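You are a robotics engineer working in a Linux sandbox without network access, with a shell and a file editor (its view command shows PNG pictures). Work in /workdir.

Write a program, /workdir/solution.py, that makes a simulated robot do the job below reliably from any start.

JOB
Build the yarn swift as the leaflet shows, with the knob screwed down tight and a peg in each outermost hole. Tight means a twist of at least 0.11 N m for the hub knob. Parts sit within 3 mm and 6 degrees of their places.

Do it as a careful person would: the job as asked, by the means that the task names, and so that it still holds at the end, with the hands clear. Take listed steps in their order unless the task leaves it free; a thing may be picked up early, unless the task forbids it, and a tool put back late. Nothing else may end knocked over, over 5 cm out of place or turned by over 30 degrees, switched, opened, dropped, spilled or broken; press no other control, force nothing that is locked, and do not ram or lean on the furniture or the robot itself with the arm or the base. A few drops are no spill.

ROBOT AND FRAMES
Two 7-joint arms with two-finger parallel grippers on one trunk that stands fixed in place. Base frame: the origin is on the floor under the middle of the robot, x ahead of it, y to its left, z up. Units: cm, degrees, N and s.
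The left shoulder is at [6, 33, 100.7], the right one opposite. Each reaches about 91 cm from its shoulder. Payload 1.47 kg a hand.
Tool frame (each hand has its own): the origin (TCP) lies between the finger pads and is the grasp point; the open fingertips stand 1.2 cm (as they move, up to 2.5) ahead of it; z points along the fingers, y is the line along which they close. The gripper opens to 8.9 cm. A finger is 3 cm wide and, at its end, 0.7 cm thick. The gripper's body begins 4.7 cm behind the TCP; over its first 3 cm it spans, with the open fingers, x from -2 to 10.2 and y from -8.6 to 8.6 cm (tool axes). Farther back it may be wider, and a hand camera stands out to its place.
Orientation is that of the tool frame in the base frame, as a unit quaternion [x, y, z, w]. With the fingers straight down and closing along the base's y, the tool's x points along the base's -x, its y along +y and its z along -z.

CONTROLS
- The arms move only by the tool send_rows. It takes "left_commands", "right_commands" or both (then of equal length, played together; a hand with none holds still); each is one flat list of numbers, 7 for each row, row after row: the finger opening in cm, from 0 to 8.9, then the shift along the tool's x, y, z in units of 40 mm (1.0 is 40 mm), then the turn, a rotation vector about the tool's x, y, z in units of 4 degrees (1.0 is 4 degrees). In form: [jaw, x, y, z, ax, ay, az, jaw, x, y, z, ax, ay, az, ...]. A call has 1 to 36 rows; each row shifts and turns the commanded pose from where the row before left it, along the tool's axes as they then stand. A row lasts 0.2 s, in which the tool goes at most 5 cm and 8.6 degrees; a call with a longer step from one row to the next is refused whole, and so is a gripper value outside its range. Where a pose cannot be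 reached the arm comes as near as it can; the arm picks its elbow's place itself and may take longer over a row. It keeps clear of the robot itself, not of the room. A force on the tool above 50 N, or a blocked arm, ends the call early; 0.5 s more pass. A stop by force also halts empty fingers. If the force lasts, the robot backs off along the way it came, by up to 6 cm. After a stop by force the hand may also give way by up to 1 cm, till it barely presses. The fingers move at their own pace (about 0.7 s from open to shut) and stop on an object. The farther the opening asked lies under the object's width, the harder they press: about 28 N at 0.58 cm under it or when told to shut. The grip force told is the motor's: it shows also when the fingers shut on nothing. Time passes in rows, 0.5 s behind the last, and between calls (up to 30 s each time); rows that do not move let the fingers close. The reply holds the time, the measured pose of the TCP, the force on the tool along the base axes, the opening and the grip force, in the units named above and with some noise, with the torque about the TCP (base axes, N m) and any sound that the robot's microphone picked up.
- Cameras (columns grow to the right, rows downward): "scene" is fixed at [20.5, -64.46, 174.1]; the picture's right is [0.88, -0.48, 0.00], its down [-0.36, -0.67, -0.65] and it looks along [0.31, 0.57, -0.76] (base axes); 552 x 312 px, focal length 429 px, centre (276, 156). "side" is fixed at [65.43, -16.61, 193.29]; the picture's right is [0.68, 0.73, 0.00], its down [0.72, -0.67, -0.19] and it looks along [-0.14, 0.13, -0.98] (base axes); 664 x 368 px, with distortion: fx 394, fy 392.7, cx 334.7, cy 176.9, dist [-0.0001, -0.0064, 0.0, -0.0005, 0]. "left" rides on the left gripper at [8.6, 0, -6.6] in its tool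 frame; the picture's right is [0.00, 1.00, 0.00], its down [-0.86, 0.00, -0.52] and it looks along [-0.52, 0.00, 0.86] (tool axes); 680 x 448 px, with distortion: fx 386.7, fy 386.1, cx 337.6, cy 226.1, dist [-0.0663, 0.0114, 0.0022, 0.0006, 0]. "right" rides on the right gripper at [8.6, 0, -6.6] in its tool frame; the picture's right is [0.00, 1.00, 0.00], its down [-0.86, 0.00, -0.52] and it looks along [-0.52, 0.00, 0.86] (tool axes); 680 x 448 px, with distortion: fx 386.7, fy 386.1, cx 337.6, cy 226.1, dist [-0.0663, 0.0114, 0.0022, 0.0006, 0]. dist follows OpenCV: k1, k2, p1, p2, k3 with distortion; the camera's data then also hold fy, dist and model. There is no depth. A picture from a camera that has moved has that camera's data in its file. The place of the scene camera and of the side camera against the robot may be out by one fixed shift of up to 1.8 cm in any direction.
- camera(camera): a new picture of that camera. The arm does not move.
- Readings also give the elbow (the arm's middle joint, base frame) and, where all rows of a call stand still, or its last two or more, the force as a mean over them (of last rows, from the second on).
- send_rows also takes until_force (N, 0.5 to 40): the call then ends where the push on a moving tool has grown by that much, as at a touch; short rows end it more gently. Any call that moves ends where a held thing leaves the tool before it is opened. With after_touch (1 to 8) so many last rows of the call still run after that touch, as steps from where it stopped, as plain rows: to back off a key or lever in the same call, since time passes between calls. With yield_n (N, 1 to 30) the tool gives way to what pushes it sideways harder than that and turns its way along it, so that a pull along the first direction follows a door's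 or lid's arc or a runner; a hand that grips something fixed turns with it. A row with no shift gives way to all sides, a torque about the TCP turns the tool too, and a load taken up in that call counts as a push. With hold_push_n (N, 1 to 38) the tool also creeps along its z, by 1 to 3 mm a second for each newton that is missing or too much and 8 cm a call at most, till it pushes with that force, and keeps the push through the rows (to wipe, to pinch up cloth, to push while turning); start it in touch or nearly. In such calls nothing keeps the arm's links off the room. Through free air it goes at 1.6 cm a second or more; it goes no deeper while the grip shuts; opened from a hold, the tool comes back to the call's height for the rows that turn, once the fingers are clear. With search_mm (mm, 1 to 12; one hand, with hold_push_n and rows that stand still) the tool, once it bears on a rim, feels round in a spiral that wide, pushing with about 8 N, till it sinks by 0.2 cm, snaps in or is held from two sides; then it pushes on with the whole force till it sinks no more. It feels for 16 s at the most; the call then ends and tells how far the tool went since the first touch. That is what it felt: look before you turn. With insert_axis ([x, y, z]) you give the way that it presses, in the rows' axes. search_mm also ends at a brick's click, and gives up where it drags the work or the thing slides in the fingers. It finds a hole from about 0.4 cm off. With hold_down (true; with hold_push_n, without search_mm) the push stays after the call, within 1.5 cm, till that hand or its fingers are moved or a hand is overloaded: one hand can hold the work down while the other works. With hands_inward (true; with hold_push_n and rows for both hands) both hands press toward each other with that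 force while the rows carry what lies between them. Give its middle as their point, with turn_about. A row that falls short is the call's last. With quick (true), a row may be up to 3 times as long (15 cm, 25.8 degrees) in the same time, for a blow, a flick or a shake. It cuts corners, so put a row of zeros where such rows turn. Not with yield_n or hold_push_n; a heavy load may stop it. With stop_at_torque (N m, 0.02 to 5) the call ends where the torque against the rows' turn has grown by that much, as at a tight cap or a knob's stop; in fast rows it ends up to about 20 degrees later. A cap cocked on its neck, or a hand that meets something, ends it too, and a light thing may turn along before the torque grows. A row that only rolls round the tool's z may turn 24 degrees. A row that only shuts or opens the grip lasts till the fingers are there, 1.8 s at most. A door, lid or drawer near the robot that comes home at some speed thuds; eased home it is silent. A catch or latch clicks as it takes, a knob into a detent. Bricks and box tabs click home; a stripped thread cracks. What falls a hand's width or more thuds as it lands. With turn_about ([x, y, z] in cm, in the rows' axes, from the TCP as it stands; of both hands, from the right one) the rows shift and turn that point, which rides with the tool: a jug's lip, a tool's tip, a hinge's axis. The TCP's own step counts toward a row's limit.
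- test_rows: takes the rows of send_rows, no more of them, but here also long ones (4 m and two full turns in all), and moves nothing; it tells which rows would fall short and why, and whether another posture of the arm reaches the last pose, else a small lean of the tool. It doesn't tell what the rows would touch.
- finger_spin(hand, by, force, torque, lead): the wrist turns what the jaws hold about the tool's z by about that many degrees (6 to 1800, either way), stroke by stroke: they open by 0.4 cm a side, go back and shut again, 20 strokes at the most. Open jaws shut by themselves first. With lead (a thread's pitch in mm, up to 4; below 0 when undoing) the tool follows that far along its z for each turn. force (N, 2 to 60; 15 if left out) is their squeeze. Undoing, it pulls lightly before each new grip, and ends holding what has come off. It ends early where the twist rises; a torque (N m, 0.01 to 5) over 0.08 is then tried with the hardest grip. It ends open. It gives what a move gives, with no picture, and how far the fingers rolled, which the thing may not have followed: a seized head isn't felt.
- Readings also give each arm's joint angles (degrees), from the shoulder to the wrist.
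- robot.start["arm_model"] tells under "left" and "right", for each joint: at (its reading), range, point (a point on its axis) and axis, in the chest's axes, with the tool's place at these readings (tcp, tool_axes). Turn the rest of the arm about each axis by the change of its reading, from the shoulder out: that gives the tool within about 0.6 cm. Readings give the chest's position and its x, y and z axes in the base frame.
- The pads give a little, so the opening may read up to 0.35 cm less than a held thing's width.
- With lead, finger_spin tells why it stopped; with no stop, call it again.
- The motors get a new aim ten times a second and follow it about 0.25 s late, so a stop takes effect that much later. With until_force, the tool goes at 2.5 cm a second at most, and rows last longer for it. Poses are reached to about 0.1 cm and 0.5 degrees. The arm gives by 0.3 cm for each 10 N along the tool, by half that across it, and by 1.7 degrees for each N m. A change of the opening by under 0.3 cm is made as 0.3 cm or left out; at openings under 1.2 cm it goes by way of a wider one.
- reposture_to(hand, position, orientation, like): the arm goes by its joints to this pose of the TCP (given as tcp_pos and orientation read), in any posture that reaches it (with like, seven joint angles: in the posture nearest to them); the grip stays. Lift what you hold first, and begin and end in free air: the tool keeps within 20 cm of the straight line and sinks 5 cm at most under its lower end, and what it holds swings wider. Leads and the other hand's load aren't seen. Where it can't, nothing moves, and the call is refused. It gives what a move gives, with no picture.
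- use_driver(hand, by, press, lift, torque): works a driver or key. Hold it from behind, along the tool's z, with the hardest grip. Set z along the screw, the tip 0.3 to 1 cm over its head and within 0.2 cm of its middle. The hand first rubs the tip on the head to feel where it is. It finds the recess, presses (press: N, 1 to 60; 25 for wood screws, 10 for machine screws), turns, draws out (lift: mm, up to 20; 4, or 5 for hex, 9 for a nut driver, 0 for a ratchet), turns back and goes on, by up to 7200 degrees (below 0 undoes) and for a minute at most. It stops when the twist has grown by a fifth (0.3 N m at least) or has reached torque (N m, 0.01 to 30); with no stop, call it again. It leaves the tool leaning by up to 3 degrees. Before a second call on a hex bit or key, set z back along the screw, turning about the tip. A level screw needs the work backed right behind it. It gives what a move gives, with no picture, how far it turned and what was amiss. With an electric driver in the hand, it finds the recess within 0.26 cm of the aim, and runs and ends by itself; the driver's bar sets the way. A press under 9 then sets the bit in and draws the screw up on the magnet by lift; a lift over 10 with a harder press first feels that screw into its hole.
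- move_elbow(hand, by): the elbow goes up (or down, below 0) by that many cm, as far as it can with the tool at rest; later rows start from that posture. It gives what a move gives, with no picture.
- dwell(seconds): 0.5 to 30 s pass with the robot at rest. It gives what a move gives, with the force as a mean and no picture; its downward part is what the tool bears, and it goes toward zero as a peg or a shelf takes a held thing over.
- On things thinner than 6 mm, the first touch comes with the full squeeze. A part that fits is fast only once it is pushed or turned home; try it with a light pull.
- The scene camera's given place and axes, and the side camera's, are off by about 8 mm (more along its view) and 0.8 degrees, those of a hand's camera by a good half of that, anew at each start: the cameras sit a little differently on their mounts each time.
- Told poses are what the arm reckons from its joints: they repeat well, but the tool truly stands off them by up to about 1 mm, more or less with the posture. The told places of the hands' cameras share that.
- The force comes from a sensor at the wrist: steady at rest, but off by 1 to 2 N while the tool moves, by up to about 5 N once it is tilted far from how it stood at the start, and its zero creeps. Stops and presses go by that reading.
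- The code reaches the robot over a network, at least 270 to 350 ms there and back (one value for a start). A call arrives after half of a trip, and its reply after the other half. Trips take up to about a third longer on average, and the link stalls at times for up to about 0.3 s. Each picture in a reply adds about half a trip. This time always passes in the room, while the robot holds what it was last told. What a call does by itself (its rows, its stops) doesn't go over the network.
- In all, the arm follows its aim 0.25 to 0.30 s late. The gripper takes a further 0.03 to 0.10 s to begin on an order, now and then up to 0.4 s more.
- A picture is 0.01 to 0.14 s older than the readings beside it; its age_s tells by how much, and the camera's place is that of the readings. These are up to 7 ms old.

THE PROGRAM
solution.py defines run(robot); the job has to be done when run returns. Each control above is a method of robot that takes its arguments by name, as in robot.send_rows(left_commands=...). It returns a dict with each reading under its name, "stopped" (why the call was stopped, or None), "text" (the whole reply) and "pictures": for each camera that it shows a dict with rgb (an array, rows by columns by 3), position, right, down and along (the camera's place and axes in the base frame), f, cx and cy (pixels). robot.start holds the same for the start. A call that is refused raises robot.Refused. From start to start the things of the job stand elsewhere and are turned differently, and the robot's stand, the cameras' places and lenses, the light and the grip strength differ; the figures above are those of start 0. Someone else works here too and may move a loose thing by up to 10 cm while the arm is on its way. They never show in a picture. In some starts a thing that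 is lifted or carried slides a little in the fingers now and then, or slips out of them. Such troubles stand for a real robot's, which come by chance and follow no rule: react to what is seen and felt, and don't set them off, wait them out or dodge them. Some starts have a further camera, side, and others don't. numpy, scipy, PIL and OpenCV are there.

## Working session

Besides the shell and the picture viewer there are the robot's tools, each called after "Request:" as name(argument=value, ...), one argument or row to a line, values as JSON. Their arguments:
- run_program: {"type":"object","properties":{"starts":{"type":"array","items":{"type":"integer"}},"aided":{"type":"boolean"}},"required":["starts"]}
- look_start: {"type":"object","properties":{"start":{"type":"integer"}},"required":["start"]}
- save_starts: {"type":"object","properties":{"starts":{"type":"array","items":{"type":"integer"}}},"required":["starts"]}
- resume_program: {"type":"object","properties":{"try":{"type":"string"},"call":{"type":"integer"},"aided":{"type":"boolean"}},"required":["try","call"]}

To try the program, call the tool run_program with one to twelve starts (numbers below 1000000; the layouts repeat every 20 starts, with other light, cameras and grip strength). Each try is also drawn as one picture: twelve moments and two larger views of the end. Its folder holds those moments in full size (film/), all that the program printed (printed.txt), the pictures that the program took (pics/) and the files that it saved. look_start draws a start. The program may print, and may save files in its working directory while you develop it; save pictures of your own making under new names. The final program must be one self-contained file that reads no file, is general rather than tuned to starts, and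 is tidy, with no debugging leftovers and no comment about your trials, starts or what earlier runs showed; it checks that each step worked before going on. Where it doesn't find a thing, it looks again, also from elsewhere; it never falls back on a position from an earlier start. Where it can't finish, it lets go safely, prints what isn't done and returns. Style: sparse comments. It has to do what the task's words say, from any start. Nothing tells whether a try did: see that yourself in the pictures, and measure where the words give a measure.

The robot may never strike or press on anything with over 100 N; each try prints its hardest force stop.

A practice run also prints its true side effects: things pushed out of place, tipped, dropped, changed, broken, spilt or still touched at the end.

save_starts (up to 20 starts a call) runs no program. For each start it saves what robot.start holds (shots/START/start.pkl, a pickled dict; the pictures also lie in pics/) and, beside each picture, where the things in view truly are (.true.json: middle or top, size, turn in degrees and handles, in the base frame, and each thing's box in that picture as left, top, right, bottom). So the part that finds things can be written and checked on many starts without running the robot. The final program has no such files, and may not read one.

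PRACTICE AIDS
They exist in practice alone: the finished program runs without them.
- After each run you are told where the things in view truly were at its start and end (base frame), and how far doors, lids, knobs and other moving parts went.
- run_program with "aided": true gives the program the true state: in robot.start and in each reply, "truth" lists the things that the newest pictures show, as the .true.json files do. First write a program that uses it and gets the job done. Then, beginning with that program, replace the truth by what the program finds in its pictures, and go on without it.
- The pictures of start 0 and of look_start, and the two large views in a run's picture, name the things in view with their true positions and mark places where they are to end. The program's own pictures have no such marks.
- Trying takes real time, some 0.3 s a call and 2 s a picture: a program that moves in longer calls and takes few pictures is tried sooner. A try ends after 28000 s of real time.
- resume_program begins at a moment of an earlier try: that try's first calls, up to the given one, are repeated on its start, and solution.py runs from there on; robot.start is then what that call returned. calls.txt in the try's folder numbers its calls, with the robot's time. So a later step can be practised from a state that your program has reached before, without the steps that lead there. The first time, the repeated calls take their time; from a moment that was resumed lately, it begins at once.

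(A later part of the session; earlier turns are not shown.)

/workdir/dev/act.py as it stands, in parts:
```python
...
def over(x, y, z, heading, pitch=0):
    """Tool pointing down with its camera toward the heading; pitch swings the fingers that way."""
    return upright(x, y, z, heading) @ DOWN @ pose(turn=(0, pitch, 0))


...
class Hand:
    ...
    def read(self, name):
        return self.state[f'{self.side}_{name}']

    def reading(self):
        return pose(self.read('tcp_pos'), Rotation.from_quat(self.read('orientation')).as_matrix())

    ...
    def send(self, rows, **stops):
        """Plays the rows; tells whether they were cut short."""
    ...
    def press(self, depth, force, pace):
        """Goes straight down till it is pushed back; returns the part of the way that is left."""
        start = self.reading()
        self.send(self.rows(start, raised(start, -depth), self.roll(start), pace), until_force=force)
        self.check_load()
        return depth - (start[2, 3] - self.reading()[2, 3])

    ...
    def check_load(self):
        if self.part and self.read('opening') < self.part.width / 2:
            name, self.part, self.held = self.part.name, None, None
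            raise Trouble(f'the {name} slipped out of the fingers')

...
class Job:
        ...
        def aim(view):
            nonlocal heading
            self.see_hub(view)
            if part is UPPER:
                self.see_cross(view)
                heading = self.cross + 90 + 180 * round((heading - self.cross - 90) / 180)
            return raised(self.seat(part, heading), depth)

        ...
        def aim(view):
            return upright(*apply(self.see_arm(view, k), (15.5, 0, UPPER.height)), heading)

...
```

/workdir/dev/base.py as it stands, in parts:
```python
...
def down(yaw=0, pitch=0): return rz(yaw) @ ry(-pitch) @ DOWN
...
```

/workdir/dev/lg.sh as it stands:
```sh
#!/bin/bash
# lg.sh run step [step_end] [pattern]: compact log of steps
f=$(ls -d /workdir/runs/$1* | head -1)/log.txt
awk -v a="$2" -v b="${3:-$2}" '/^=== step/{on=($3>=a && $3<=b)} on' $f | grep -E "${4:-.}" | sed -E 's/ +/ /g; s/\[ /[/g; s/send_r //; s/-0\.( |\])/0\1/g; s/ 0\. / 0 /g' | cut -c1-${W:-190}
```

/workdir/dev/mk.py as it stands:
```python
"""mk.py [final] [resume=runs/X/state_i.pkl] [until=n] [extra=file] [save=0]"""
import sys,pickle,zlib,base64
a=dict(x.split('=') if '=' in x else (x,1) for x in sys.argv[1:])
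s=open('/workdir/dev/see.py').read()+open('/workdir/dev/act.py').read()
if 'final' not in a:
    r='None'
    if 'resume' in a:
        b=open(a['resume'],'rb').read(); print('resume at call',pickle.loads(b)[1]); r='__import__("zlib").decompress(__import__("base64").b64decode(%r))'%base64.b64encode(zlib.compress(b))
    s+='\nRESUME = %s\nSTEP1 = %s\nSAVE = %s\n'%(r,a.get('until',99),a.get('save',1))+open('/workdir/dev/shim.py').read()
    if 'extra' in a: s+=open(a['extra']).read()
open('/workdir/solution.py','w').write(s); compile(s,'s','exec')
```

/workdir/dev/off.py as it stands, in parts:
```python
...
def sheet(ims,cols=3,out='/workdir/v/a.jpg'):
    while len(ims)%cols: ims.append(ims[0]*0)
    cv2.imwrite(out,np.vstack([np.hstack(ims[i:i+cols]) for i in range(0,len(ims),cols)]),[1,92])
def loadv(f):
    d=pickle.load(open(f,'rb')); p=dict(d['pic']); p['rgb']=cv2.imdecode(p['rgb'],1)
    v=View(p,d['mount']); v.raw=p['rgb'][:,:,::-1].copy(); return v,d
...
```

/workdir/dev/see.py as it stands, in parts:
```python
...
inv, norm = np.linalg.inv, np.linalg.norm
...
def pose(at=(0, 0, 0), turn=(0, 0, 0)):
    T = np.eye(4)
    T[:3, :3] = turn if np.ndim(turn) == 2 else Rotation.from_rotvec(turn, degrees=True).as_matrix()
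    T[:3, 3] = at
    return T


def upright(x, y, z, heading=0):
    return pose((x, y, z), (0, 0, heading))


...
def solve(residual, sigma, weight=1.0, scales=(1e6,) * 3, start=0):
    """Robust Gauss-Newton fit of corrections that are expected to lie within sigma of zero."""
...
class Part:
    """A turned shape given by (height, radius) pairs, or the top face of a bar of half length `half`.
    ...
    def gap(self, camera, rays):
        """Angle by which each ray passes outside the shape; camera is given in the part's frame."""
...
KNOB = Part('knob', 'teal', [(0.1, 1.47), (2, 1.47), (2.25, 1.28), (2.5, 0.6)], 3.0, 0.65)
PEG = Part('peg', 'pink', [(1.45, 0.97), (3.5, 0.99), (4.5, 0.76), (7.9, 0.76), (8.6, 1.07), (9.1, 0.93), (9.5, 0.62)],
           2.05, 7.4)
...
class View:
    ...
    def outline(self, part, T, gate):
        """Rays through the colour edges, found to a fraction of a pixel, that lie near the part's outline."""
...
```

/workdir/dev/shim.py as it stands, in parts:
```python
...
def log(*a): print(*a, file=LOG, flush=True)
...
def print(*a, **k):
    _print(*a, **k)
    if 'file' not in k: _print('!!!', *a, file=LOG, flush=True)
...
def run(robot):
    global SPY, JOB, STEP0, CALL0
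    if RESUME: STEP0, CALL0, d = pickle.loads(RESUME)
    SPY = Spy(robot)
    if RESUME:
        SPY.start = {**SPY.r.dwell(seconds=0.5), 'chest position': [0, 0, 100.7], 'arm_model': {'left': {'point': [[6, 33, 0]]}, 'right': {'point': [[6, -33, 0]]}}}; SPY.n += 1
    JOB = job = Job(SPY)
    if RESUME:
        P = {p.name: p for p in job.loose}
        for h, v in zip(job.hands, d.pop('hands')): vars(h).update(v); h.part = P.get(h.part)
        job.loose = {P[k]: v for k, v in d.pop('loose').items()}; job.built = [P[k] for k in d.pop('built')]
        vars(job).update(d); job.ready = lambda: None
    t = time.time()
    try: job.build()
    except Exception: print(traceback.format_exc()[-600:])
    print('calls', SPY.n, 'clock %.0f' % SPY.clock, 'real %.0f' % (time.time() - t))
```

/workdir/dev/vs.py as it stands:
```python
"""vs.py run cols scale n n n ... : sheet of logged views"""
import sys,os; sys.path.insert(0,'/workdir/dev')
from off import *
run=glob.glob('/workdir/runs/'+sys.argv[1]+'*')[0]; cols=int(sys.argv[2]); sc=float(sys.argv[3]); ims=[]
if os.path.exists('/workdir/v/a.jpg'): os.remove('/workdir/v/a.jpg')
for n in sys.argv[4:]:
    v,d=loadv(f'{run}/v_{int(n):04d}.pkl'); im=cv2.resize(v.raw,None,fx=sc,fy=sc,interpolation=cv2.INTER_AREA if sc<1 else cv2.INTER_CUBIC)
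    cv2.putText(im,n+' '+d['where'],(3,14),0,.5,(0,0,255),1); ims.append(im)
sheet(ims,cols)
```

```bash
cd /workdir; grep -E '^===|!!!|calib |^board' runs/013_start2/log.txt | cut -c1-160; dev/lg.sh 013 1 2 | grep -v '^ #' | head -60
```

```text
=== step 0 stand the foot at call 4
board [45.3  2.9 75. ] hd 0.0 tilt 0.0
    calib [ 0.36 -0.02 -0.26  0.05 -0.44  0.39 38.22  4.01] std 0.027
    calib [ 0.33 -0.02 -0.26  0.05 -0.36  0.38 38.22  4.01] std 0.025
    calib [-0.13  0.15 -0.15 -0.09  0.31  0.53 38.21  3.87] std 0.030
    calib [-0.09  0.14 -0.14 -0.1   0.21  0.55 38.22  3.88] std 0.028
=== step 1 put on the spacer at call 58
=== step 2 put on the washer at call 78
=== step 3 put on the arm with the notch up at call 103
=== step 4 put on the arm with the notch down at call 122
=== step 5 screw down the knob at call 140
=== step 6 put in peg 1 at call 160
=== step 7 put in peg 2 at call 181
=== step 8 put in peg 3 at call 203
=== step 9 put in peg 4 at call 233
!!! calls 268 clock 659 real 935
=== step 1 put on the spacer at call 58
#60 look l in pick [54.14 2.86 86.93] hd -140.0 tilt 0.3
 refit spacer [54.22 2.55 75.43] hd -140.0 tilt 0.0 d [0.08 0.31 0.26] [0. 0 0] sc 277 su 0.90 h 1 true [54.2, 2.7] z 75.3 yaw -136.0 tilt 0
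 refit spacer [54.24 2.58 75.38] hd -140.0 tilt 0.0 d [-0.03 0 0.02] [0. 0 0] sc 276 su 0.90 h 1 true [54.2, 2.7] z 75.3 yaw -136.0 tilt 0
#62 look l in pick [54.2 2.6 83.23] hd -140.0 tilt 0.3
 refit spacer [54.21 2.58 75.38] hd -140.0 tilt 0.0 d [0.01 -0.02 0.01] [0 -0.01 0 ] sc 333 su 0.93 h 1 true [54.2, 2.7] z 75.3 yaw -136.0 tilt 0
 refit spacer [54.22 2.59 75.37] hd -140.0 tilt 0.0 d [-0.01 0 0.01] [0. 0 0] sc 334 su 0.93 h 1 true [54.2, 2.7] z 75.3 yaw -136.0 tilt 0
#67 look l in pick [54.29 2.54 81.1 ] hd -140.0 tilt 0.0
 in_hand spacer [54.36 2.52 78.29] hd -140.0 tilt 0.1 d [-0.05 0.06 -0.02] [-0.02 0.01 0 ] sc 310 su 0.62 h 1 true [54.3, 2.6] z 78.2 yaw -136.0 tilt 0
 in_hand spacer [54.37 2.52 78.28] hd -140.0 tilt 0.3 d [-0.06 0.06 -0.03] [-0.03 0.19 0 ] sc 310 su 0.62 h 1 true [54.3, 2.6] z 78.2 yaw -136.0 tilt 0
#69 look l in align [38.11 3.89 88.4 ] hd -130.0 tilt 0.3
 see_hub foot [38.23 3.87 75.4 ] hd 0.0 tilt 0.0 d [0.01 0 0.04] [0. 0 0] sc 435 su 0.63 h 0 true [38.2, 3.9] z 75.3 yaw -37.0 tilt 0
#71 look l in align [38.15 3.88 87.16] hd -130.1 tilt 0.3
 see_hub foot [38.26 3.89 75.38] hd 0.0 tilt 0.0 d [0.03 0.02 0.02] [0. 0 0.] sc 403 su 0.56 h 0 true [38.2, 3.9] z 75.3 yaw -37.0 tilt 0
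#73 look l in align [38.23 3.89 87.09] hd -130.0 tilt 0.3
 see_hub foot [38.25 3.86 75.39] hd 0.0 tilt 0.0 d [-0.01 -0.03 0.03] [0. 0 0.] sc 429 su 0.59 h 0 true [38.2, 3.9] z 75.3 yaw -37.0 tilt 0
#78 look l in fit_part [38.11 3.85 89.7 ] hd -130.1 tilt 0.3
=== step 2 put on the washer at call 78
#81 look r in pick [35.45 -30.1 86.76] hd 120.3 tilt 0.3
 refit washer [35.89 -30.28 76.01] hd 120.0 tilt 0.0 d [-0.26 -0.26 0.44] [0 0 0.] sc 207 su 0.90 h 0 true [35.8, -30.3] z 76.1 yaw 90.0 tilt 0
#83 look r in pick [35.87 -30.34 83.06] hd 159.7 tilt 0.1
 refit washer [35.9 -30.17 76.08] hd 160.0 tilt 0.0 d [0.03 -0.11 0.07] [-0.01 0 0 ] sc 201 su 0.74 h 0 true [35.8, -30.3] z 76.1 yaw 90.0 tilt 0
#88 look r in pick [35.92 -30.18 81.19] hd 160.1 tilt 0.4
 in_hand washer [35.85 -30.13 79.07] hd 160.1 tilt 0.3 d [0.08 -0.03 -0.02] [-0.05 -0.07 0 ] sc 200 su 0.57 h 0 true [35.7, -30.2] z 79.1 yaw 91.0 tilt 1
 in_hand washer [35.84 -30.13 79.08] hd 160.1 tilt 0.2 d [0.08 -0.02 -0.01] [-0.04 -0.14 0 ] sc 204 su 0.58 h 0 true [35.7, -30.2] z 79.1 yaw 91.0 tilt 1
#90 look r in align [38.28 3.77 87.93] hd 140.1 tilt 0.0
 in_hand washer [38.23 3.85 85.82] hd 140.1 tilt 0.2 d [0. 0 0] [-0.05 0.02 0 ] sc 200 su 0.57 h 0 true [38.1, 3.8] z 85.8 yaw 71.0 tilt 1
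 in_hand washer [38.27 3.82 85.76] hd 140.1 tilt 0.5 d [-0.06 0 -0.06] [-0.04 0.62 0 ] sc 199 su 0.57 h 0 true [38.1, 3.8] z 85.8 yaw 71.0 tilt 1
 see_hub foot [38.18 4.04 75.45] hd 0.0 tilt 0.0 d [-0.07 0.18 0.09] [0 0 0] sc 520 su 0.74 h 0 true [38.2, 3.9] z 75.3 yaw -37.0 tilt 0
#92 look r in align [38.28 3.99 86.51] hd 140.1 tilt 0.0
 in_hand washer [38.22 4.07 84.39] hd 140.1 tilt 0.2 d [0. 0 0] [-0.05 -0.02 0 ] sc 211 su 0.60 h 0 true [38.1, 4.0] z 84.4 yaw 71.0 tilt 1
 in_hand washer [38.23 4.06 84.39] hd 140.1 tilt 0.2 d [0 0 0] [-0.05 -0.01 0 ] sc 211 su 0.60 h 0 true [38.1, 4.0] z 84.4 yaw 71.0 tilt 1
 see_hub foot [38.17 4.07 75.47] hd 0.0 tilt 0.0 d [0 0.03 0.11] [0 0 0] sc 492 su 0.66 h 0 true [38.2, 3.9] z 75.3 yaw -37.0 tilt 0
#96 look r in align [38.25 3.97 86.79] hd 140.1 tilt 0.0
 in_hand washer [38.19 4.05 84.68] hd 140.1 tilt 0.3 d [0. 0 0.] [-0.04 0.03 0 ] sc 213 su 0.60 h 0 true [38.1, 4.0] z 84.7 yaw 72.0 tilt 1
 in_hand washer [38.19 4.05 84.67] hd 140.1 tilt 0.2 d [-0.01 0 0 ] [-0.04 0.1 0 ] sc 212 su 0.60 h 0 true [38.1, 4.0] z 84.7 yaw 72.0 tilt 1
 see_hub foot [38.19 4.06 75.46] hd 0.0 tilt 0.0 d [0.02 0 0.1 ] [0 0 0] sc 492 su 0.67 h 0 true [38.2, 3.9] z 75.3 yaw -37.0 tilt 0
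#98 look r in align [38.22 3.98 86.47] hd 139.8 tilt 0.4
 in_hand washer [38.15 4.05 84.36] hd 139.8 tilt 0.1 d [0. 0 0.] [-0.03 -0.01 0 ] sc 217 su 0.61 h 0 true [38.1, 4.0] z 84.4 yaw 71.0 tilt 0
 in_hand washer [38.15 4.05 84.37] hd 139.8 tilt 0.1 d [0.01 0 0.01] [-0.03 -0.08 0 ] sc 217 su 0.61 h 0 true [38.1, 4.0] z 84.4 yaw 71.0 tilt 0
 see_hub foot [38.17 4.08 75.47] hd 0.0 tilt 0.0 d [-0.02 0.02 0.11] [0 0 0] sc 488 su 0.65 h 0 true [38.2, 3.9] z 75.3 yaw -37.0 tilt 0
#103 look r in fit_part [38.25 3.92 91.61] hd 139.8 tilt 0.4
```

View /workdir/runs/013_start2/film.png

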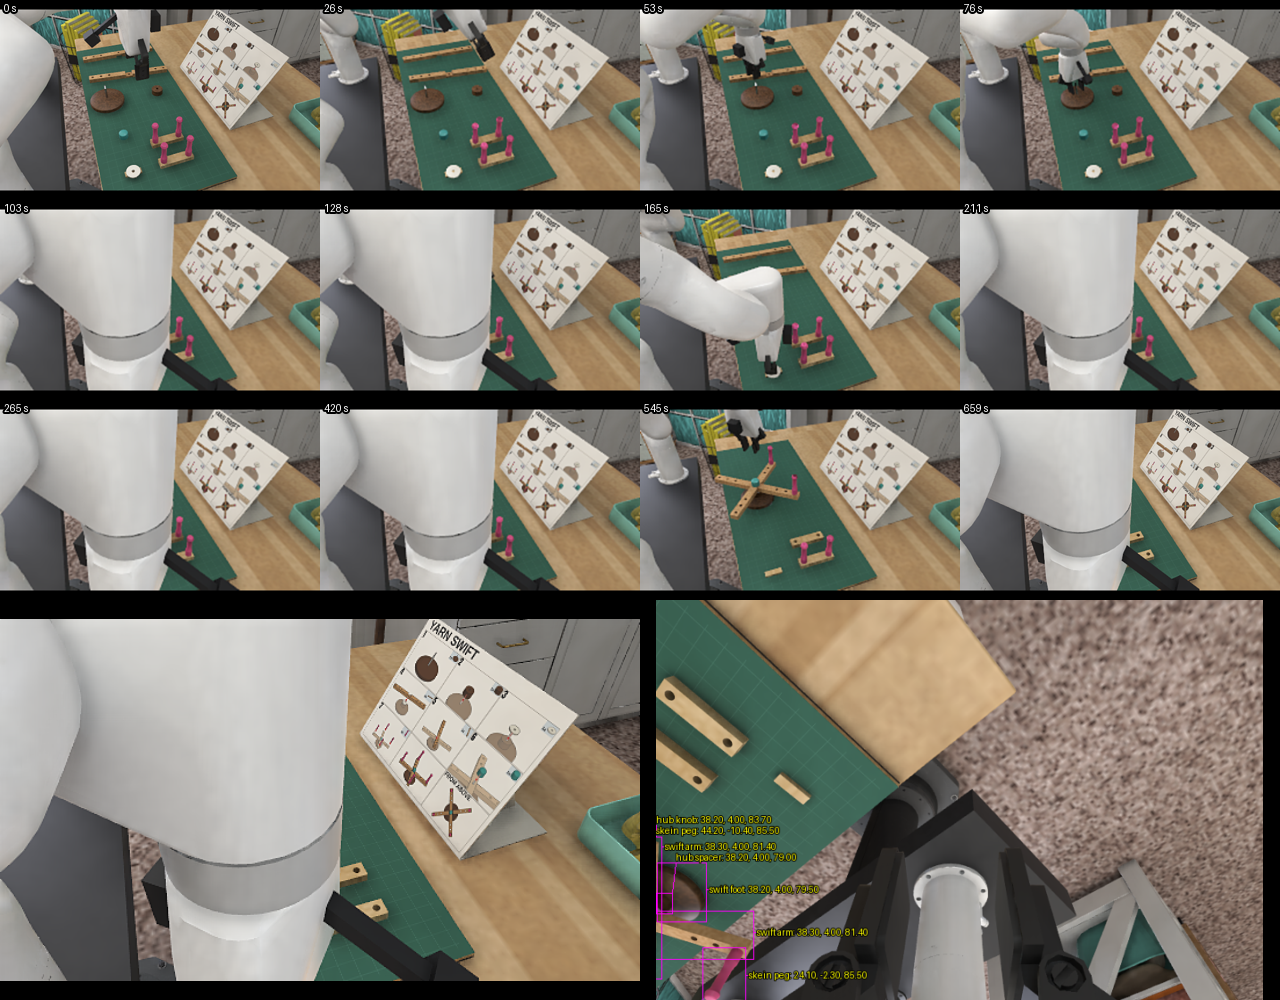

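```bash
cd /workdir && W=170 dev/lg.sh 013 2 5 | grep -E 'STOP|finger|===|n=1 ' ; echo; W=170 dev/lg.sh 013 3 5 | grep -E 'in_hand|see_arm' | awk 'NR%3==1'; echo; W=180 dev/lg.sh 013 6 6
```

```text
=== step 2 put on the washer at call 78
 #86 172s r n=1 [36.0, -30.25, 78.15] F [-0.2, -0.1, 0.1] open 3.87 j [50, -12, -50, 163, -21, 27, -140] 
 #93 187s r n=23 [38.36, 3.87, 84.41] F [0.1, -0.4, 0.3] open 3.87 j [69, 14, -21, 122, 7, 45, -97] STOP stopped in row 23 (right hand): the force on the tool changed by 
 #94 189s r n=15 [38.36, 3.89, 84.42] F [0.1, -0.1, 0.2] open 3.87 j [69, 14, -21, 122, 7, 45, -97] STOP stopped in row 3 (right hand): the force on the tool changed by a
 #100 202s r n=14 [38.36, 3.86, 82.59] F [0.0, -0.6, 0.6] open 3.87 j [67, 16, -19, 122, 8, 43, -97] STOP stopped in row 14 (right hand): the force on the tool changed by
 #101 203s r n=1 [38.36, 3.86, 82.58] F [-0.1, -0.1, 0.0] open 5.41 j [67, 16, -19, 122, 8, 43, -97] 
=== step 3 put on the arm with the notch up at call 103
 #111 223s l n=1 [42.53, 18.19, 78.13] F [0.5, 0.0, 0.0] open 2.8 j [-88, -19, 113, 143, 32, 34, -6] 
 #118 237s l n=23 [35.13, 6.01, 85.08] F [0.4, 0.2, -1.0] open 2.8 j [-38, -17, 81, 140, 24, 46, -10] STOP stopped in row 23 (left hand): the force on the tool changed by
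 #120 242s l n=1 [35.12, 6.01, 83.33] F [0.5, 0.0, 0.2] open 4.03 j [-45, -15, 88, 141, 23, 42, -9] 
=== step 4 put on the arm with the notch down at call 122
 #129 255s l n=1 [41.72, 35.85, 78.19] F [0.5, -0.1, 0.1] open 2.8 j [-54, 2, 49, 152, -3, 27, -2] 
 #138 275s l n=1 [40.23, 7.0, 83.43] F [0.2, 0.0, 0.2] open 4.03 j [-16, 8, 54, 136, -10, 40, -80] 
=== step 5 screw down the knob at call 140
 #147 289s l n=1 [36.29, -15.68, 78.49] F [0.3, 0.2, 0.3] open 2.96 j [19, 45, 47, 101, -40, 53, -72] 
 #155 360s finger l n=0 [38.22, 3.91, 86.34] F [0.2, -0.2, 0.1] open 4.45 j [7, 2, 36, 134, -1, 44, -175] {'fingers rolled': 1010.0, 'strokes': 7} 
 #156 420s finger l n=0 [38.17, 3.99, 86.08] F [0.1, 0.1, 0.4] open 4.45 j [15, 2, 26, 134, 0, 44, -156] {'fingers rolled': 880.0, 'strokes': 6} 
 #157 463s finger l n=0 [38.17, 4.01, 85.96] F [0.3, -0.1, 0.0] open 4.35 j [20, 2, 23, 135, -1, 43, -5] {'fingers rolled': 364.0, 'strokes': 5} STOP the twist at the wri
 #158 464s l n=1 [38.17, 4.01, 85.96] F [0.4, -0.1, -0.1] open 4.35 j [20, 2, 23, 135, -1, 43, -5] 

 in_hand tch up [46.15 17.94 78.29] hd -4.9 tilt 0.0 d [0.02 0.06 0.01] [-0.04 -0.25 -0.23] sc 527 su 0.04 h 2 true [46.2, 17.9] z 78.3 yaw 175.0 tilt 0
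 in_hand tch up [38.11 4.12 85.72] hd -35.3 tilt 0.2 d [-0.01 0 -0.01] [-0.02 -0.05 0.05] sc 523 su 0.04 h 2 true [38.1, 4.1] z 85.7 yaw 145.0 tilt 0
 in_hand h down [45.34 35.86 78.32] hd 0.0 tilt 0.0 d [0 0.06 -0.01] [0. 0 -0.2] sc 662 su 0.05 h 2 true [45.3, 35.8] z 78.3 yaw -180.0 tilt 180
 in_hand h down [38.12 3.92 85.54] hd -124.7 tilt 0.2 d [-0.01 -0.01 -0.01] [0.01 0.04 0.07] sc 555 su 0.04 h 2 true [38.1, 3.9] z 80.5 yaw 145.0 tilt 0
 in_hand h down [38.17 3.88 84.27] hd -125.1 tilt 0.0 d [-0.01 0 -0.01] [0. 0 0] sc 606 su 0.05 h 2 true [38.1, 3.9] z 80.5 yaw 145.0 tilt 0
 in_hand knob [36.02 -15.9 78.95] hd -154.9 tilt 31.3 d [0.17 0.06 0.68] [0 31.59 0 ] sc 129 su 0.40 h 0 true [36.2, -15.7] z 78.2 yaw -54.0 tilt 0
 in_hand knob [38.2 3.87 84.26] hd -130.3 tilt 0.1 d [-0.02 -0.02 -0.04] [-0.01 -0.02 0 ] sc 178 su 0.57 h 0 true [38.1, 3.9] z 84.3 yaw -29.0 tilt 0

=== step 6 put in peg 1 at call 160
 #161 470s l n=14 [32.0, 56.13, 109.43] F [0.1, -0.3, 0.4] open 4.35 j [-19, -26, -17, 120, -8, 85, 6] 
 #162 474s r n=15 [38.19, 3.86, 99.2] F [-0.2, 0.0, 0.0] open 5.41 j [46, -6, 3, 123, 0, 51, 0] 
#163 look r in overview [38.22 3.94 99.22] hd 48.9 tilt 12.2
 see_hub foot [38.22 4.07 75.4 ] hd -0.0 tilt 0.0 d [-0.01 0.19 0.04] [0 0 0.] sc 229 su 0.51 h 0 true [38.2, 4.0] z 75.3 yaw -42.0 tilt 0
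 see_arm h down [38.19 4.06 80.55] hd -36.8 tilt 1.1 d [-0.02 -0.02 -0.05] [-1.1 -0.15 0.08] sc 902 su 0.74 h 6 true [38.2, 4.1] z 80.5 yaw 54.0 tilt 180
 #164 477s r n=8 [45.08, -22.36, 90.12] F [-0.1, -0.2, 0.1] open 3.87 j [28, -7, -12, 136, -2, 51, 2] 
#165 look r in pick [45.11 -22.19 90.14] hd 15.0 tilt 0.1
 refit peg [45.38 -22.08 75.81] hd 15.0 tilt 0.0 d [0.26 -0.04 0.61] [-0.01 -0.01 0 ] sc 213 su 0.83 h 0 true [45.2, -22.2] z 75.4 yaw 90.0 tilt 0
 #166 479s r n=2 [45.42, -22.15, 90.72] F [-0.3, -0.2, 0.1] open 3.87 j [28, -7, -12, 135, -2, 52, 2] 
#167 look r in pick [45.45 -22.04 90.73] hd 15.0 tilt 0.1
 refit peg [45.38 -22.09 75.81] hd 15.0 tilt 0.0 d [0 -0.01 0 ] [-0.01 0 0 ] sc 192 su 0.77 h 0 true [45.2, -22.2] z 75.4 yaw 90.0 tilt 0
 #168 481s r n=2 [45.25, -22.21, 89.21] F [0.0, -0.1, 0.1] open 3.87 j [28, -6, -12, 137, -1, 49, 1] 
 #169 484s r n=12 [45.35, -22.19, 85.68] F [-0.3, -0.1, 0.1] open 3.87 j [28, -2, -12, 139, 0, 43, 0] 
 #170 485s r n=1 [45.33, -22.17, 85.7] F [-0.2, -0.2, 0.3] open 2.08 j [28, -2, -12, 139, 0, 43, 0] 
 #171 487s r n=5 [45.34, -22.2, 88.73] F [0.0, -0.2, -0.1] open 2.08 j [27, -6, -12, 137, -1, 48, 1] 
#172 look r in pick [45.37 -22.05 88.74] hd 15.1 tilt 0.2
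 in_hand peg [45.43 -22.05 78.78] hd 15.1 tilt 0.2 d [0.04 -0.06 -0.05] [-0.19 0.26 0 ] sc 220 su 0.58 h 0 true [45.2, -22.2] z 78.4 yaw 90.0 tilt 0
 in_hand peg [45.31 -22.11 78.55] hd 15.1 tilt 0.7 d [-0.09 -0.08 -0.28] [-0.39 -0.68 0 ] sc 259 su 0.69 h 0 true [45.2, -22.2] z 78.4 yaw 90.0 tilt 0
 #173 491s r n=10 [50.47, -5.41, 94.28] F [-0.3, 0.0, 0.0] open 2.08 j [38, 11, -7, 107, 2, 61, -23] 
#174 look r in align [50.48 -5.23 94.25] hd 53.0 tilt 0.4
 in_hand peg [50.54 -5.19 84.27] hd 53.0 tilt 0.1 d [-0.03 -0.01 -0.02] [-0.25 0.06 0 ] sc 231 su 0.61 h 0 true [50.4, -5.4] z 83.9 yaw 128.0 tilt 0
 in_hand peg [50.5 -5.26 83.97] hd 53.0 tilt 1.8 d [-0.12 -0.03 -0.32] [-0.27 -1.76 0 ] sc 262 su 0.70 h 0 true [50.4, -5.4] z 83.9 yaw 128.0 tilt 0
 see_arm h down [38.29 4.17 80.56] hd -36.9 tilt 1.0 d [0 0.13 -0.04] [-0.95 -0.09 -0.14] sc 600 su 0.41 h 3 true [38.2, 4.1] z 80.5 yaw 54.0 tilt 180
 #175 493s r n=2 [50.64, -5.32, 93.18] F [-0.3, -0.2, 0.0] open 2.08 j [38, 12, -7, 108, 2, 60, -24] 
#176 look r in align [50.65 -5.18 93.22] hd 53.5 tilt 0.3
 in_hand peg [50.68 -5.16 83.21] hd 53.5 tilt 0.1 d [-0.02 0 -0.02] [0.05 0.04 0 ] sc 234 su 0.62 h 0 true [50.6, -5.3] z 82.9 yaw 129.0 tilt 0
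 in_hand peg [50.66 -5.22 82.94] hd 53.5 tilt 1.7 d [-0.08 -0.01 -0.3 ] [-0.09 -1.81 0 ] sc 262 su 0.70 h 0 true [50.6, -5.3] z 82.9 yaw 129.0 tilt 0
 see_arm h down [38.28 4.15 80.57] hd -36.8 tilt 0.7 d [0 0.1 -0.03] [-0.67 0.04 0.05] sc 573 su 0.37 h 3 true [38.2, 4.1] z 80.5 yaw 54.0 tilt 180
 #177 500s r n=29 [50.71, -5.32, 90.84] F [-0.2, -0.1, 0.3] open 2.03 j [38, 14, -7, 110, 2, 57, -24] 
#178 look r in fit_peg [50.71 -5.17 90.85] hd 53.5 tilt 0.3
 in_hand peg [50.67 -5.15 80.82] hd 53.5 tilt 0.5 d [-0.03 0.06 -0.02] [0.61 0.03 0 ] sc 235 su 0.63 h 0 true [50.6, -5.3] z 80.5 yaw 129.0 tilt 0
 in_hand peg [50.71 -5.17 80.64] hd 53.5 tilt 1.3 d [-0.03 0.02 -0.2 ] [0.13 -1.44 0 ] sc 244 su 0.65 h 0 true [50.6, -5.3] z 80.5 yaw 129.0 tilt 0
 see_arm h down [38.3 4.18 80.57] hd -37.2 tilt 1.2 d [0. 0.13 -0.03] [-0.87 0.86 -0.34] sc 605 su 0.37 h 2 true [38.2, 4.0] z 80.2 yaw 143.0 tilt 1
 #179 502s r n=1 [50.71, -5.32, 90.85] F [-0.3, -0.2, 0.2] open 3.2 j [38, 14, -7, 110, 2, 57, -24] 
 #180 504s r n=5 [50.7, -5.35, 95.9] F [-0.5, -0.1, 0.0] open 3.2 j [38, 11, -6, 105, 2, 64, -23] 
#181 look r in fit_peg [50.69 -5.23 95.9 ] hd 53.5 tilt 0.4
```

```bash
cd /workdir && W=170 dev/lg.sh 013 5 5 | grep -E 'look|knob' ; python dev/vs.py 013 3 0.75 144 149 151 160 167 172 174 178 181
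```

```text
=== step 5 screw down the knob at call 140
#142 look l in pick [36.13 -15.5 87.26] hd -144.9 tilt 0.1
 refit knob [36.29 -15.71 75.21] hd -145.0 tilt 0.0 d [0.04 0.27 0.1 ] [0 0 0.] sc 184 su 0.99 h 0 true [36.2, -15.6] z 75.3 yaw -53.0 tilt 0
 refit knob [36.24 -15.74 75.34] hd -145.0 tilt 0.0 d [0.06 0 -0.02] [0 0 0] sc 177 su 0.94 h 0 true [36.2, -15.6] z 75.3 yaw -53.0 tilt 0
#144 look l in pick [36.24 -15.7 83.49] hd -155.1 tilt 0.1
 refit knob [36.23 -15.75 75.3 ] hd -155.0 tilt 0.0 d [0.01 0 -0.04] [0 0 0] sc 217 su 0.96 h 0 true [36.2, -15.6] z 75.3 yaw -53.0 tilt 0
 refit knob [36.21 -15.76 75.34] hd -155.0 tilt 0.0 d [0.03 0 -0.02] [0 0 0] sc 214 su 0.94 h 0 true [36.2, -15.6] z 75.3 yaw -53.0 tilt 0
#149 look l in pick [36.17 -15.76 81.42] hd -155.0 tilt 0.3
 in_hand knob [36.14 -15.85 78.26] hd -155.0 tilt 0.3 d [0.03 0.06 -0.01] [-0.01 0 0. ] sc 132 su 0.42 h 0 true [36.2, -15.7] z 78.2 yaw -54.0 tilt 0
 in_hand knob [36.02 -15.9 78.95] hd -154.9 tilt 31.3 d [0.17 0.06 0.68] [0 31.59 0 ] sc 129 su 0.40 h 0 true [36.2, -15.7] z 78.2 yaw -54.0 tilt 0
#151 look l in align [38.19 3.93 88.89] hd -129.7 tilt 0.1
 in_hand knob [38.24 3.86 85.68] hd -129.7 tilt 0.0 d [-0.03 0.01 -0.05] [0 -0.01 0 ] sc 134 su 0.43 h 0 true [38.2, 4.0] z 85.7 yaw -28.0 tilt 0
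 in_hand knob [38.34 4. 85.65] hd -129.7 tilt 8.8 d [-0.2 -0.01 -0.07] [-0.02 8.7 0 ] sc 130 su 0.42 h 0 true [38.2, 4.0] z 85.7 yaw -28.0 tilt 0
#153 look l in align [38.16 3.91 87.51] hd -130.3 tilt 0.2
 in_hand knob [38.2 3.87 84.26] hd -130.3 tilt 0.1 d [-0.02 -0.02 -0.04] [-0.01 -0.02 0 ] sc 178 su 0.57 h 0 true [38.1, 3.9] z 84.3 yaw -29.0 tilt 0
 in_hand knob [38.23 3.92 84.22] hd -130.3 tilt 0.8 d [-0.07 -0.03 -0.08] [0 0.73 0 ] sc 181 su 0.58 h 0 true [38.1, 3.9] z 84.3 yaw -29.0 tilt 0
#160 look l in fit_knob [38.21 3.9 92.98] hd -48.3 tilt 1.3
```

View /workdir/v/a.jpg

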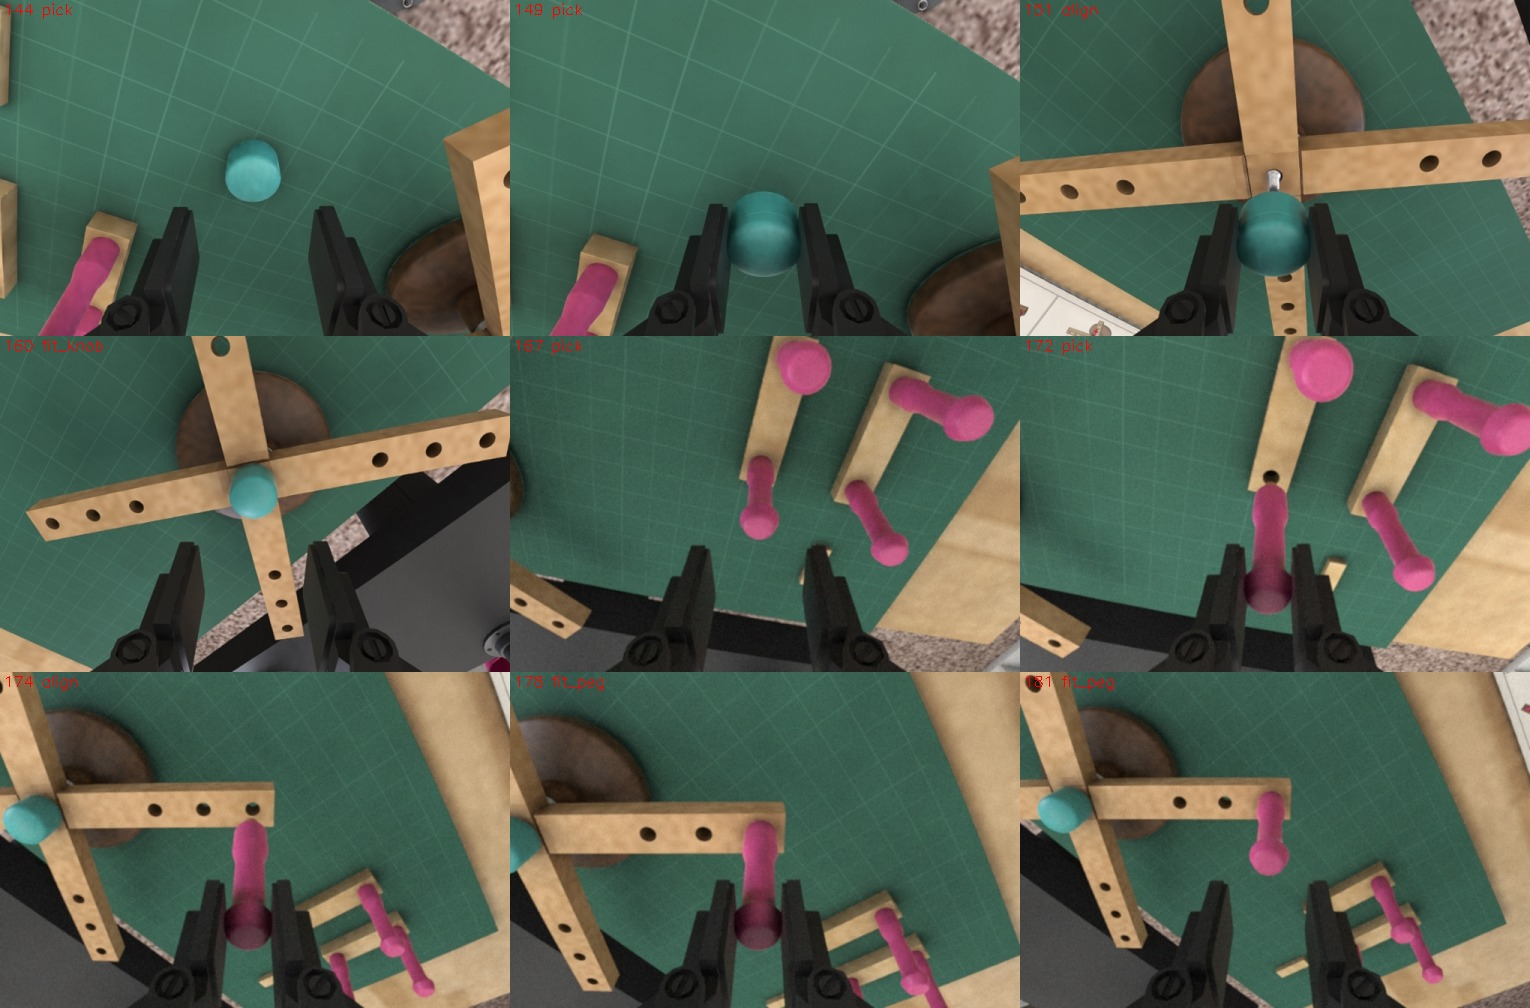

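```bash
cd /workdir && cat > /tmp/t7.py <<'EOF'
import sys; sys.path.insert(0,'/workdir/dev')
from off import *
from scipy.optimize import least_squares
obs=[]
for f in sorted(glob.glob('/workdir/runs/013_start2/v_*.pkl')):
    v,d=loadv(f)
    if d['side']!='right' or d['where'] in('survey','calibrate'): continue
    for t in d['truth']:
        if 'peg' not in t['name']: continue
        T=upright(*t['centre'][:2],t['foot_top_z'][0]+.06)@pose((.12,.12,0))
        if t['tilt']>1 or norm(T[:3,3]-v.camera[:3,3])>27: continue
        fit=v.fit(PEG,T,(.2,.2,.05,.5,.5,.1),.6)
        if fit.support<.55: continue
        r=v.outline(PEG,fit.pose,5); r=r[::len(r)//120+1]
        obs.append((v,T,r,fit.pose))
print(len(obs))
hs=np.array([1.5,3.5,4.5,7.9,8.6,9.1,9.5]); rs=np.array([.97,.99,.76,.76,1.07,.93,.62])
def mk(p): 
    P=Part('peg','pink',list(zip(p[:7],p[7:])),2,7); P.h=np.concatenate([np.linspace(a,b,8) for a,b in zip(p[:6],p[1:7])]); P.r=np.interp(P.h,p[:7],p[7:]); return P
p=np.r_[hs,rs]; xs=[np.zeros(6) for o in obs]
for it in range(12):
    P=mk(p)
    sig=np.array([.1,.1,.05,.5,.5,.01])
    # schur by alternating with joint GN
    H=np.diag(np.r_[np.full(7,.3),np.full(7,.1)]**-2.); g=H@(p-np.r_[hs,rs]); blocks=[];E=[]
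    for (v,T,r,_),x in zip(obs,xs):
        F=lambda p,x: mk(p).gap(inv(T@pose(x[:3],x[3:]))@v.camera,r)*v.f
        e=F(p,x); Jp=np.stack([F(p+1e-3*k,x)-e for k in np.eye(14)],1)*1e3; Jx=np.stack([F(p,x+1e-3*k)-e for k in np.eye(6)],1)*1e3
        w=.4/(1+(e/max(1,4-it))**2)**2; E.append(e)
        A=Jx.T*w@Jx+np.diag(sig**-2.); B=Jx.T*w@Jp; b=Jx.T*w@e+x/sig**2
        H+=Jp.T*w@Jp-B.T@np.linalg.solve(A,B); g+=Jp.T*w@e-B.T@np.linalg.solve(A,b); blocks.append((A,B,b))
    dp=-np.linalg.solve(H,g); p=p+dp
    xs=[x-np.linalg.solve(A,b+B@dp) for x,(A,B,b) in zip(xs,blocks)]
    if it%3==2: print(p, np.median(abs(np.concatenate(E))))
print(np.mean(xs,0),np.std(xs,0))
EOF
time python /tmp/t7.py
```

```text
45
[1.62 3.72 4.55 8.09 8.81 9.33 9.57 0.97 0.99 0.77 0.76 1.07 0.91 0.77] 0.3348416500286114
[1.63 3.74 4.61 8.16 8.84 9.38 9.57 0.97 0.99 0.77 0.76 1.07 0.89 0.77] 0.27982496797523787
[1.63 3.73 4.66 8.18 8.84 9.39 9.58 0.96 1.   0.77 0.76 1.07 0.88 0.77] 0.2686641693386389
[1.62 3.72 4.69 8.19 8.84 9.4  9.58 0.96 1.   0.76 0.76 1.07 0.88 0.77] 0.2639681918550411
[-0.05 -0.03  0.    0.04 -0.07 -0.  ] [0.05 0.05 0.02 0.14 0.14 0.  ]
real	0m7.868s
user	0m7.479s
sys	0m0.526s
```

```bash
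cd /workdir && sed -e "s/if d\['side'\]!='right' or d\['where'\] in('survey','calibrate'): continue/if d['side']!='left' or d['where'] in('survey','calibrate'): continue/; s/'peg' not in/'knob' not in/; s/PEG/KNOB/g; s/@pose((.12,.12,0))/@pose((.02,-.1,0))/; s/fit.support<.55/fit.support<.35/; s/^hs=.*/hs=np.array([0.05,.3,1.,1.9,2.2,2.4,2.5]); rs=np.array([1.4,1.47,1.47,1.47,1.28,.9,.4])/" /tmp/t7.py > /tmp/t8.py && python /tmp/t8.py; cat > /tmp/t9.py <<'EOF'
import sys; sys.path.insert(0,'/workdir/dev')
from off import *
ims=[]
for n in (149,151,153):
    v,d=loadv(f'/workdir/runs/013_start2/v_{n:04d}.pkl')
    c=v.raw[220:400,250:430]; m=(v.masks['teal'][220:400,250:430]*255).astype(np.uint8)
    ims+= [cv2.resize(c,None,fx=2,fy=2,interpolation=cv2.INTER_CUBIC),cv2.resize(np.dstack([m]*3),None,fx=2,fy=2)]
sheet(ims[::2]+ims[1::2],3)
EOF
python /tmp/t9.py
```

```text
6
[0.08 0.27 0.96 1.95 2.19 2.4  2.5  1.48 1.47 1.47 1.46 1.26 0.9  0.4 ] 0.21875579210542645
[0.07 0.3  1.   1.95 2.16 2.4  2.5  1.47 1.47 1.48 1.46 1.28 0.9  0.4 ] 0.20429576283597256
[0.07 0.29 1.01 1.95 2.16 2.4  2.5  1.47 1.47 1.48 1.46 1.28 0.9  0.4 ] 0.204465013104482
[0.07 0.3  1.01 1.95 2.16 2.4  2.5  1.47 1.47 1.48 1.46 1.28 0.9  0.4 ] 0.20383067663196033
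[ 0.01 -0.02  0.    0.04  0.02 -0.  ] [0.04 0.04 0.01 0.02 0.02 0.  ]
```

View /workdir/v/a.jpg

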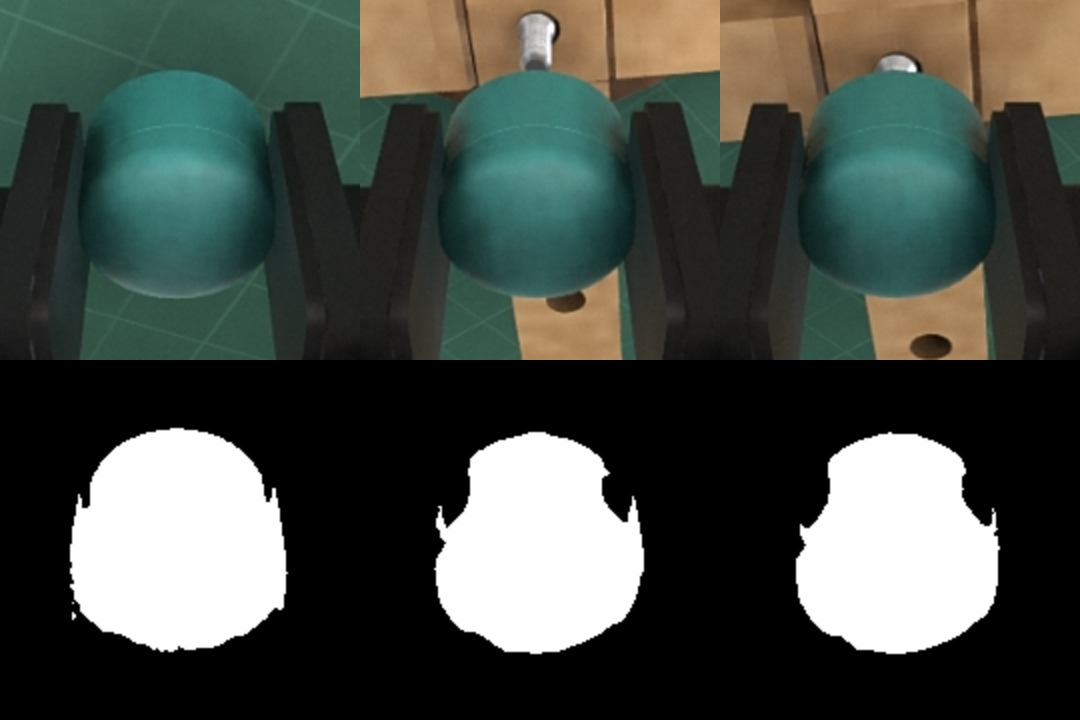

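```bash
cd /workdir && cat > dev/ed.py <<'EOF'
"""edit helpers: with Ed('act') as e: e.rep(a,b); e.body(name,new)"""
import re
class Ed:
    def __init__(s,n): s.f='/workdir/dev/%s.py'%n; s.s=open(s.f).read()
    def __enter__(s): return s
    def __exit__(s,t,*a):
        if t is None: open(s.f,'w').write(s.s)
    def rep(s,a,b):
        assert s.s.count(a)==1,(s.s.count(a),a); s.s=s.s.replace(a,b)
    def span(s,name):
        m=list(re.finditer(r'    def %s\(self.*?(?=\n    (def |# [A-Z][^.\n]*\n\n|@)|\n\n\n|\Z)'%name,s.s,re.S)); assert len(m)==1,(name,len(m)); return m[0]
    def body(s,name,new):
        m=s.span(name); tail='\n' if m.group(0).endswith('\n') else ''
        s.s=s.s[:m.start()]+new.strip('\n')+tail+s.s[m.end():]
    def drop(s,name):
        m=s.span(name); s.s=s.s[:m.start()]+s.s[m.end()+1:]
    def before(s,name,new):
        m=s.span(name); s.s=s.s[:m.start()]+new.strip('\n')+'\n\n'+s.s[m.start():]
EOF
cat > /tmp/p2.py <<'EOF'
import sys; sys.path.insert(0,'/workdir/dev')
from ed import Ed
with Ed('see') as e:
    e.rep("[(1.45, 0.97), (3.5, 0.99), (4.5, 0.76), (7.9, 0.76), (8.6, 1.07), (9.1, 0.93), (9.5, 0.62)],\n           2.05, 7.4)","[(1.55, 0.96), (3.65, 1), (4.6, 0.76), (8.1, 0.76), (8.77, 1.07), (9.32, 0.88), (9.5, 0.77)],\n           2.1, 7.4)")
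    e.rep("[(0.1, 1.47), (2, 1.47), (2.25, 1.28), (2.5, 0.6)]","[(0.05, 1.47), (1.95, 1.47), (2.18, 1.28), (2.5, 0.6)]")
with Ed('act') as e:
    e.rep("over(32, 56 * hand.sign, self.floor + 34, 40 * hand.sign)","over(38, 66 * hand.sign, self.floor + 32, 20 * hand.sign)")
    e.before('fingers','''
    def feel_way_down(self, force):
        """Circles on the rim that the held part bears on till it sinks; returns how far it went down."""
        start = self.reading()[2, 3]
        self.send([[self.jaw] + [0] * 6] * 6, hold_push_n=force, search_mm=2)
        self.check_load()
        return start - self.reading()[2, 3]
''')
    e.rep("""            left = hand.press(gap + (0.3 if part is KNOB else 1.6), 4, 0.1)
            if part is KNOB:
                return hand, heading
            if left < 0.2 and hand.press(depth - 1.6 + left + 0.1, 5, 0.15) < 0.7:
                return hand, heading
""","""            left = hand.press(gap + (0.3 if part is KNOB else depth), 4, 0.15)
            if part is KNOB:
                return hand, heading
            if 0.6 < left < depth - 0.7:
                left -= hand.feel_way_down(4)
            if left < 0.6:
                return hand, heading
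""")
with Ed('shim') as e:
    e.rep("out['stopped'][:110]","out['stopped'].replace('the force on the tool changed by as much as was asked','FORCE')[:150 if 'search_mm' in kw or k[0] == 'f' else 45]")
    e.rep("log(f'  #{s.n} {s.clock:.0f}s {k[:6]}","if 'search_mm' in kw and VERBOSE: log(out['text'][:700])\n                log(f'  #{s.n} {s.clock:.0f}s {k[:6]}")
    e.rep("STEP0 = CALL0 = 0","STEP0 = CALL0 = VERBOSE = 0")
EOF
python /tmp/p2.py && cat > /tmp/x1.py <<'EOF'
VERBOSE=1
_align=Job.align
def align(self,hand,aim,gap,tol):
    return _align(self,hand,lambda v: pose((.06,-.06,0))@aim(v),gap,tol)
Job.align=align
EOF
python dev/mk.py resume=runs/013_start2/state_1.pkl until=5 extra=/tmp/x1.py
```

```text
resume at call 58
```

Request:
resume_program(
  try="013_start2",
  call=58,
  aided=true,
)

```text
start 2: the program ran to its end; ended at 116 s after 1 calls; force stops 0; side effects: none; picture: runs/014_start2/film.png
truly, at the start (base frame, cm): swift foot middle [34.2, 3.3, 79.5], turned -32.0 degrees; hub spacer middle [54.2, 2.7, 76.4], turned -136.0 degrees; slip washer middle [35.8, -30.3, 76.3], turned 90.0 degrees; swift arm middle [46.2, 17.8, 76.2], turned 175.0 degrees; swift arm middle [45.4, 35.8, 76.2], turned -180.0 degrees; skein peg middle [45.2, -22.2, 80.1], turned 90.0 degrees; skein peg middle [53.2, -22.1, 80.1], turned 90.0 degrees; skein peg middle [45.3, -30.2, 80.1], turned 90.0 degrees; skein peg middle [53.3, -30.1, 80.1], turned 90.0 degrees; hub knob middle [36.2, -15.6, 76.5], turned -53.0 degrees; swift project board middle [45.1, 2.8, 75.4], turned -90.0 degrees; yarn swift leaflet middle [81.0, -2.5, 87.3], turned -88.0 degrees
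truly, at the end (base frame, cm): swift foot middle [38.2, 3.9, 79.5], turned -37.0 degrees; hub spacer middle [54.2, 2.7, 76.4], turned -136.0 degrees; slip washer middle [35.8, -30.3, 76.3], turned 90.0 degrees; swift arm middle [46.2, 17.8, 76.2], turned 175.0 degrees; swift arm middle [45.4, 35.8, 76.2], turned -180.0 degrees; skein peg middle [45.2, -22.2, 80.1], turned 90.0 degrees; skein peg middle [53.2, -22.1, 80.1], turned 90.0 degrees; skein peg middle [45.3, -30.2, 80.1], turned 90.0 degrees; skein peg middle [53.3, -30.1, 80.1], turned 90.0 degrees; hub knob middle [36.2, -15.6, 76.5], turned -53.0 degrees; swift project board middle [45.1, 2.8, 75.4], turned -90.0 degrees; yarn swift leaflet middle [81.0, -2.5, 87.3], turned -88.0 degrees
Traceback (most recent call last):
  File "solution.py", line 1065, in run
    try: job.build()
         ~~~~~~~~~^^
  File "solution.py", line 964, in build
    for name, step in self.steps():
                      ~~~~~~~~~~^^
  File "solution.py", line 1044, in steps
    pickle.dump((i, SPY.n, dump(self)), open(f'state_{i}.pkl', 'wb'))
    ~~~~~~~~~~~^^^^^^^^^^^^^^^^^^^^^^^^^^^^^^^^^^^^^^^^^^^^^^^^^^^^^^
AttributeError: Can't get local object 'run.<locals>.<lambda>'

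calls 59 clock 0 real 0
```

```bash
cd /workdir && sed -i 's/job.ready = lambda: None/Job.ready = lambda self: None/' dev/shim.py && python dev/mk.py resume=runs/013_start2/state_1.pkl until=5 extra=/tmp/x1.py; tail -3 runs/014_start2/calls.txt | cut -c1-150
```

```text
resume at call 58
57 112.7 s send_rows
58 114.4 s send_rows
59 115.7 s dwell
```

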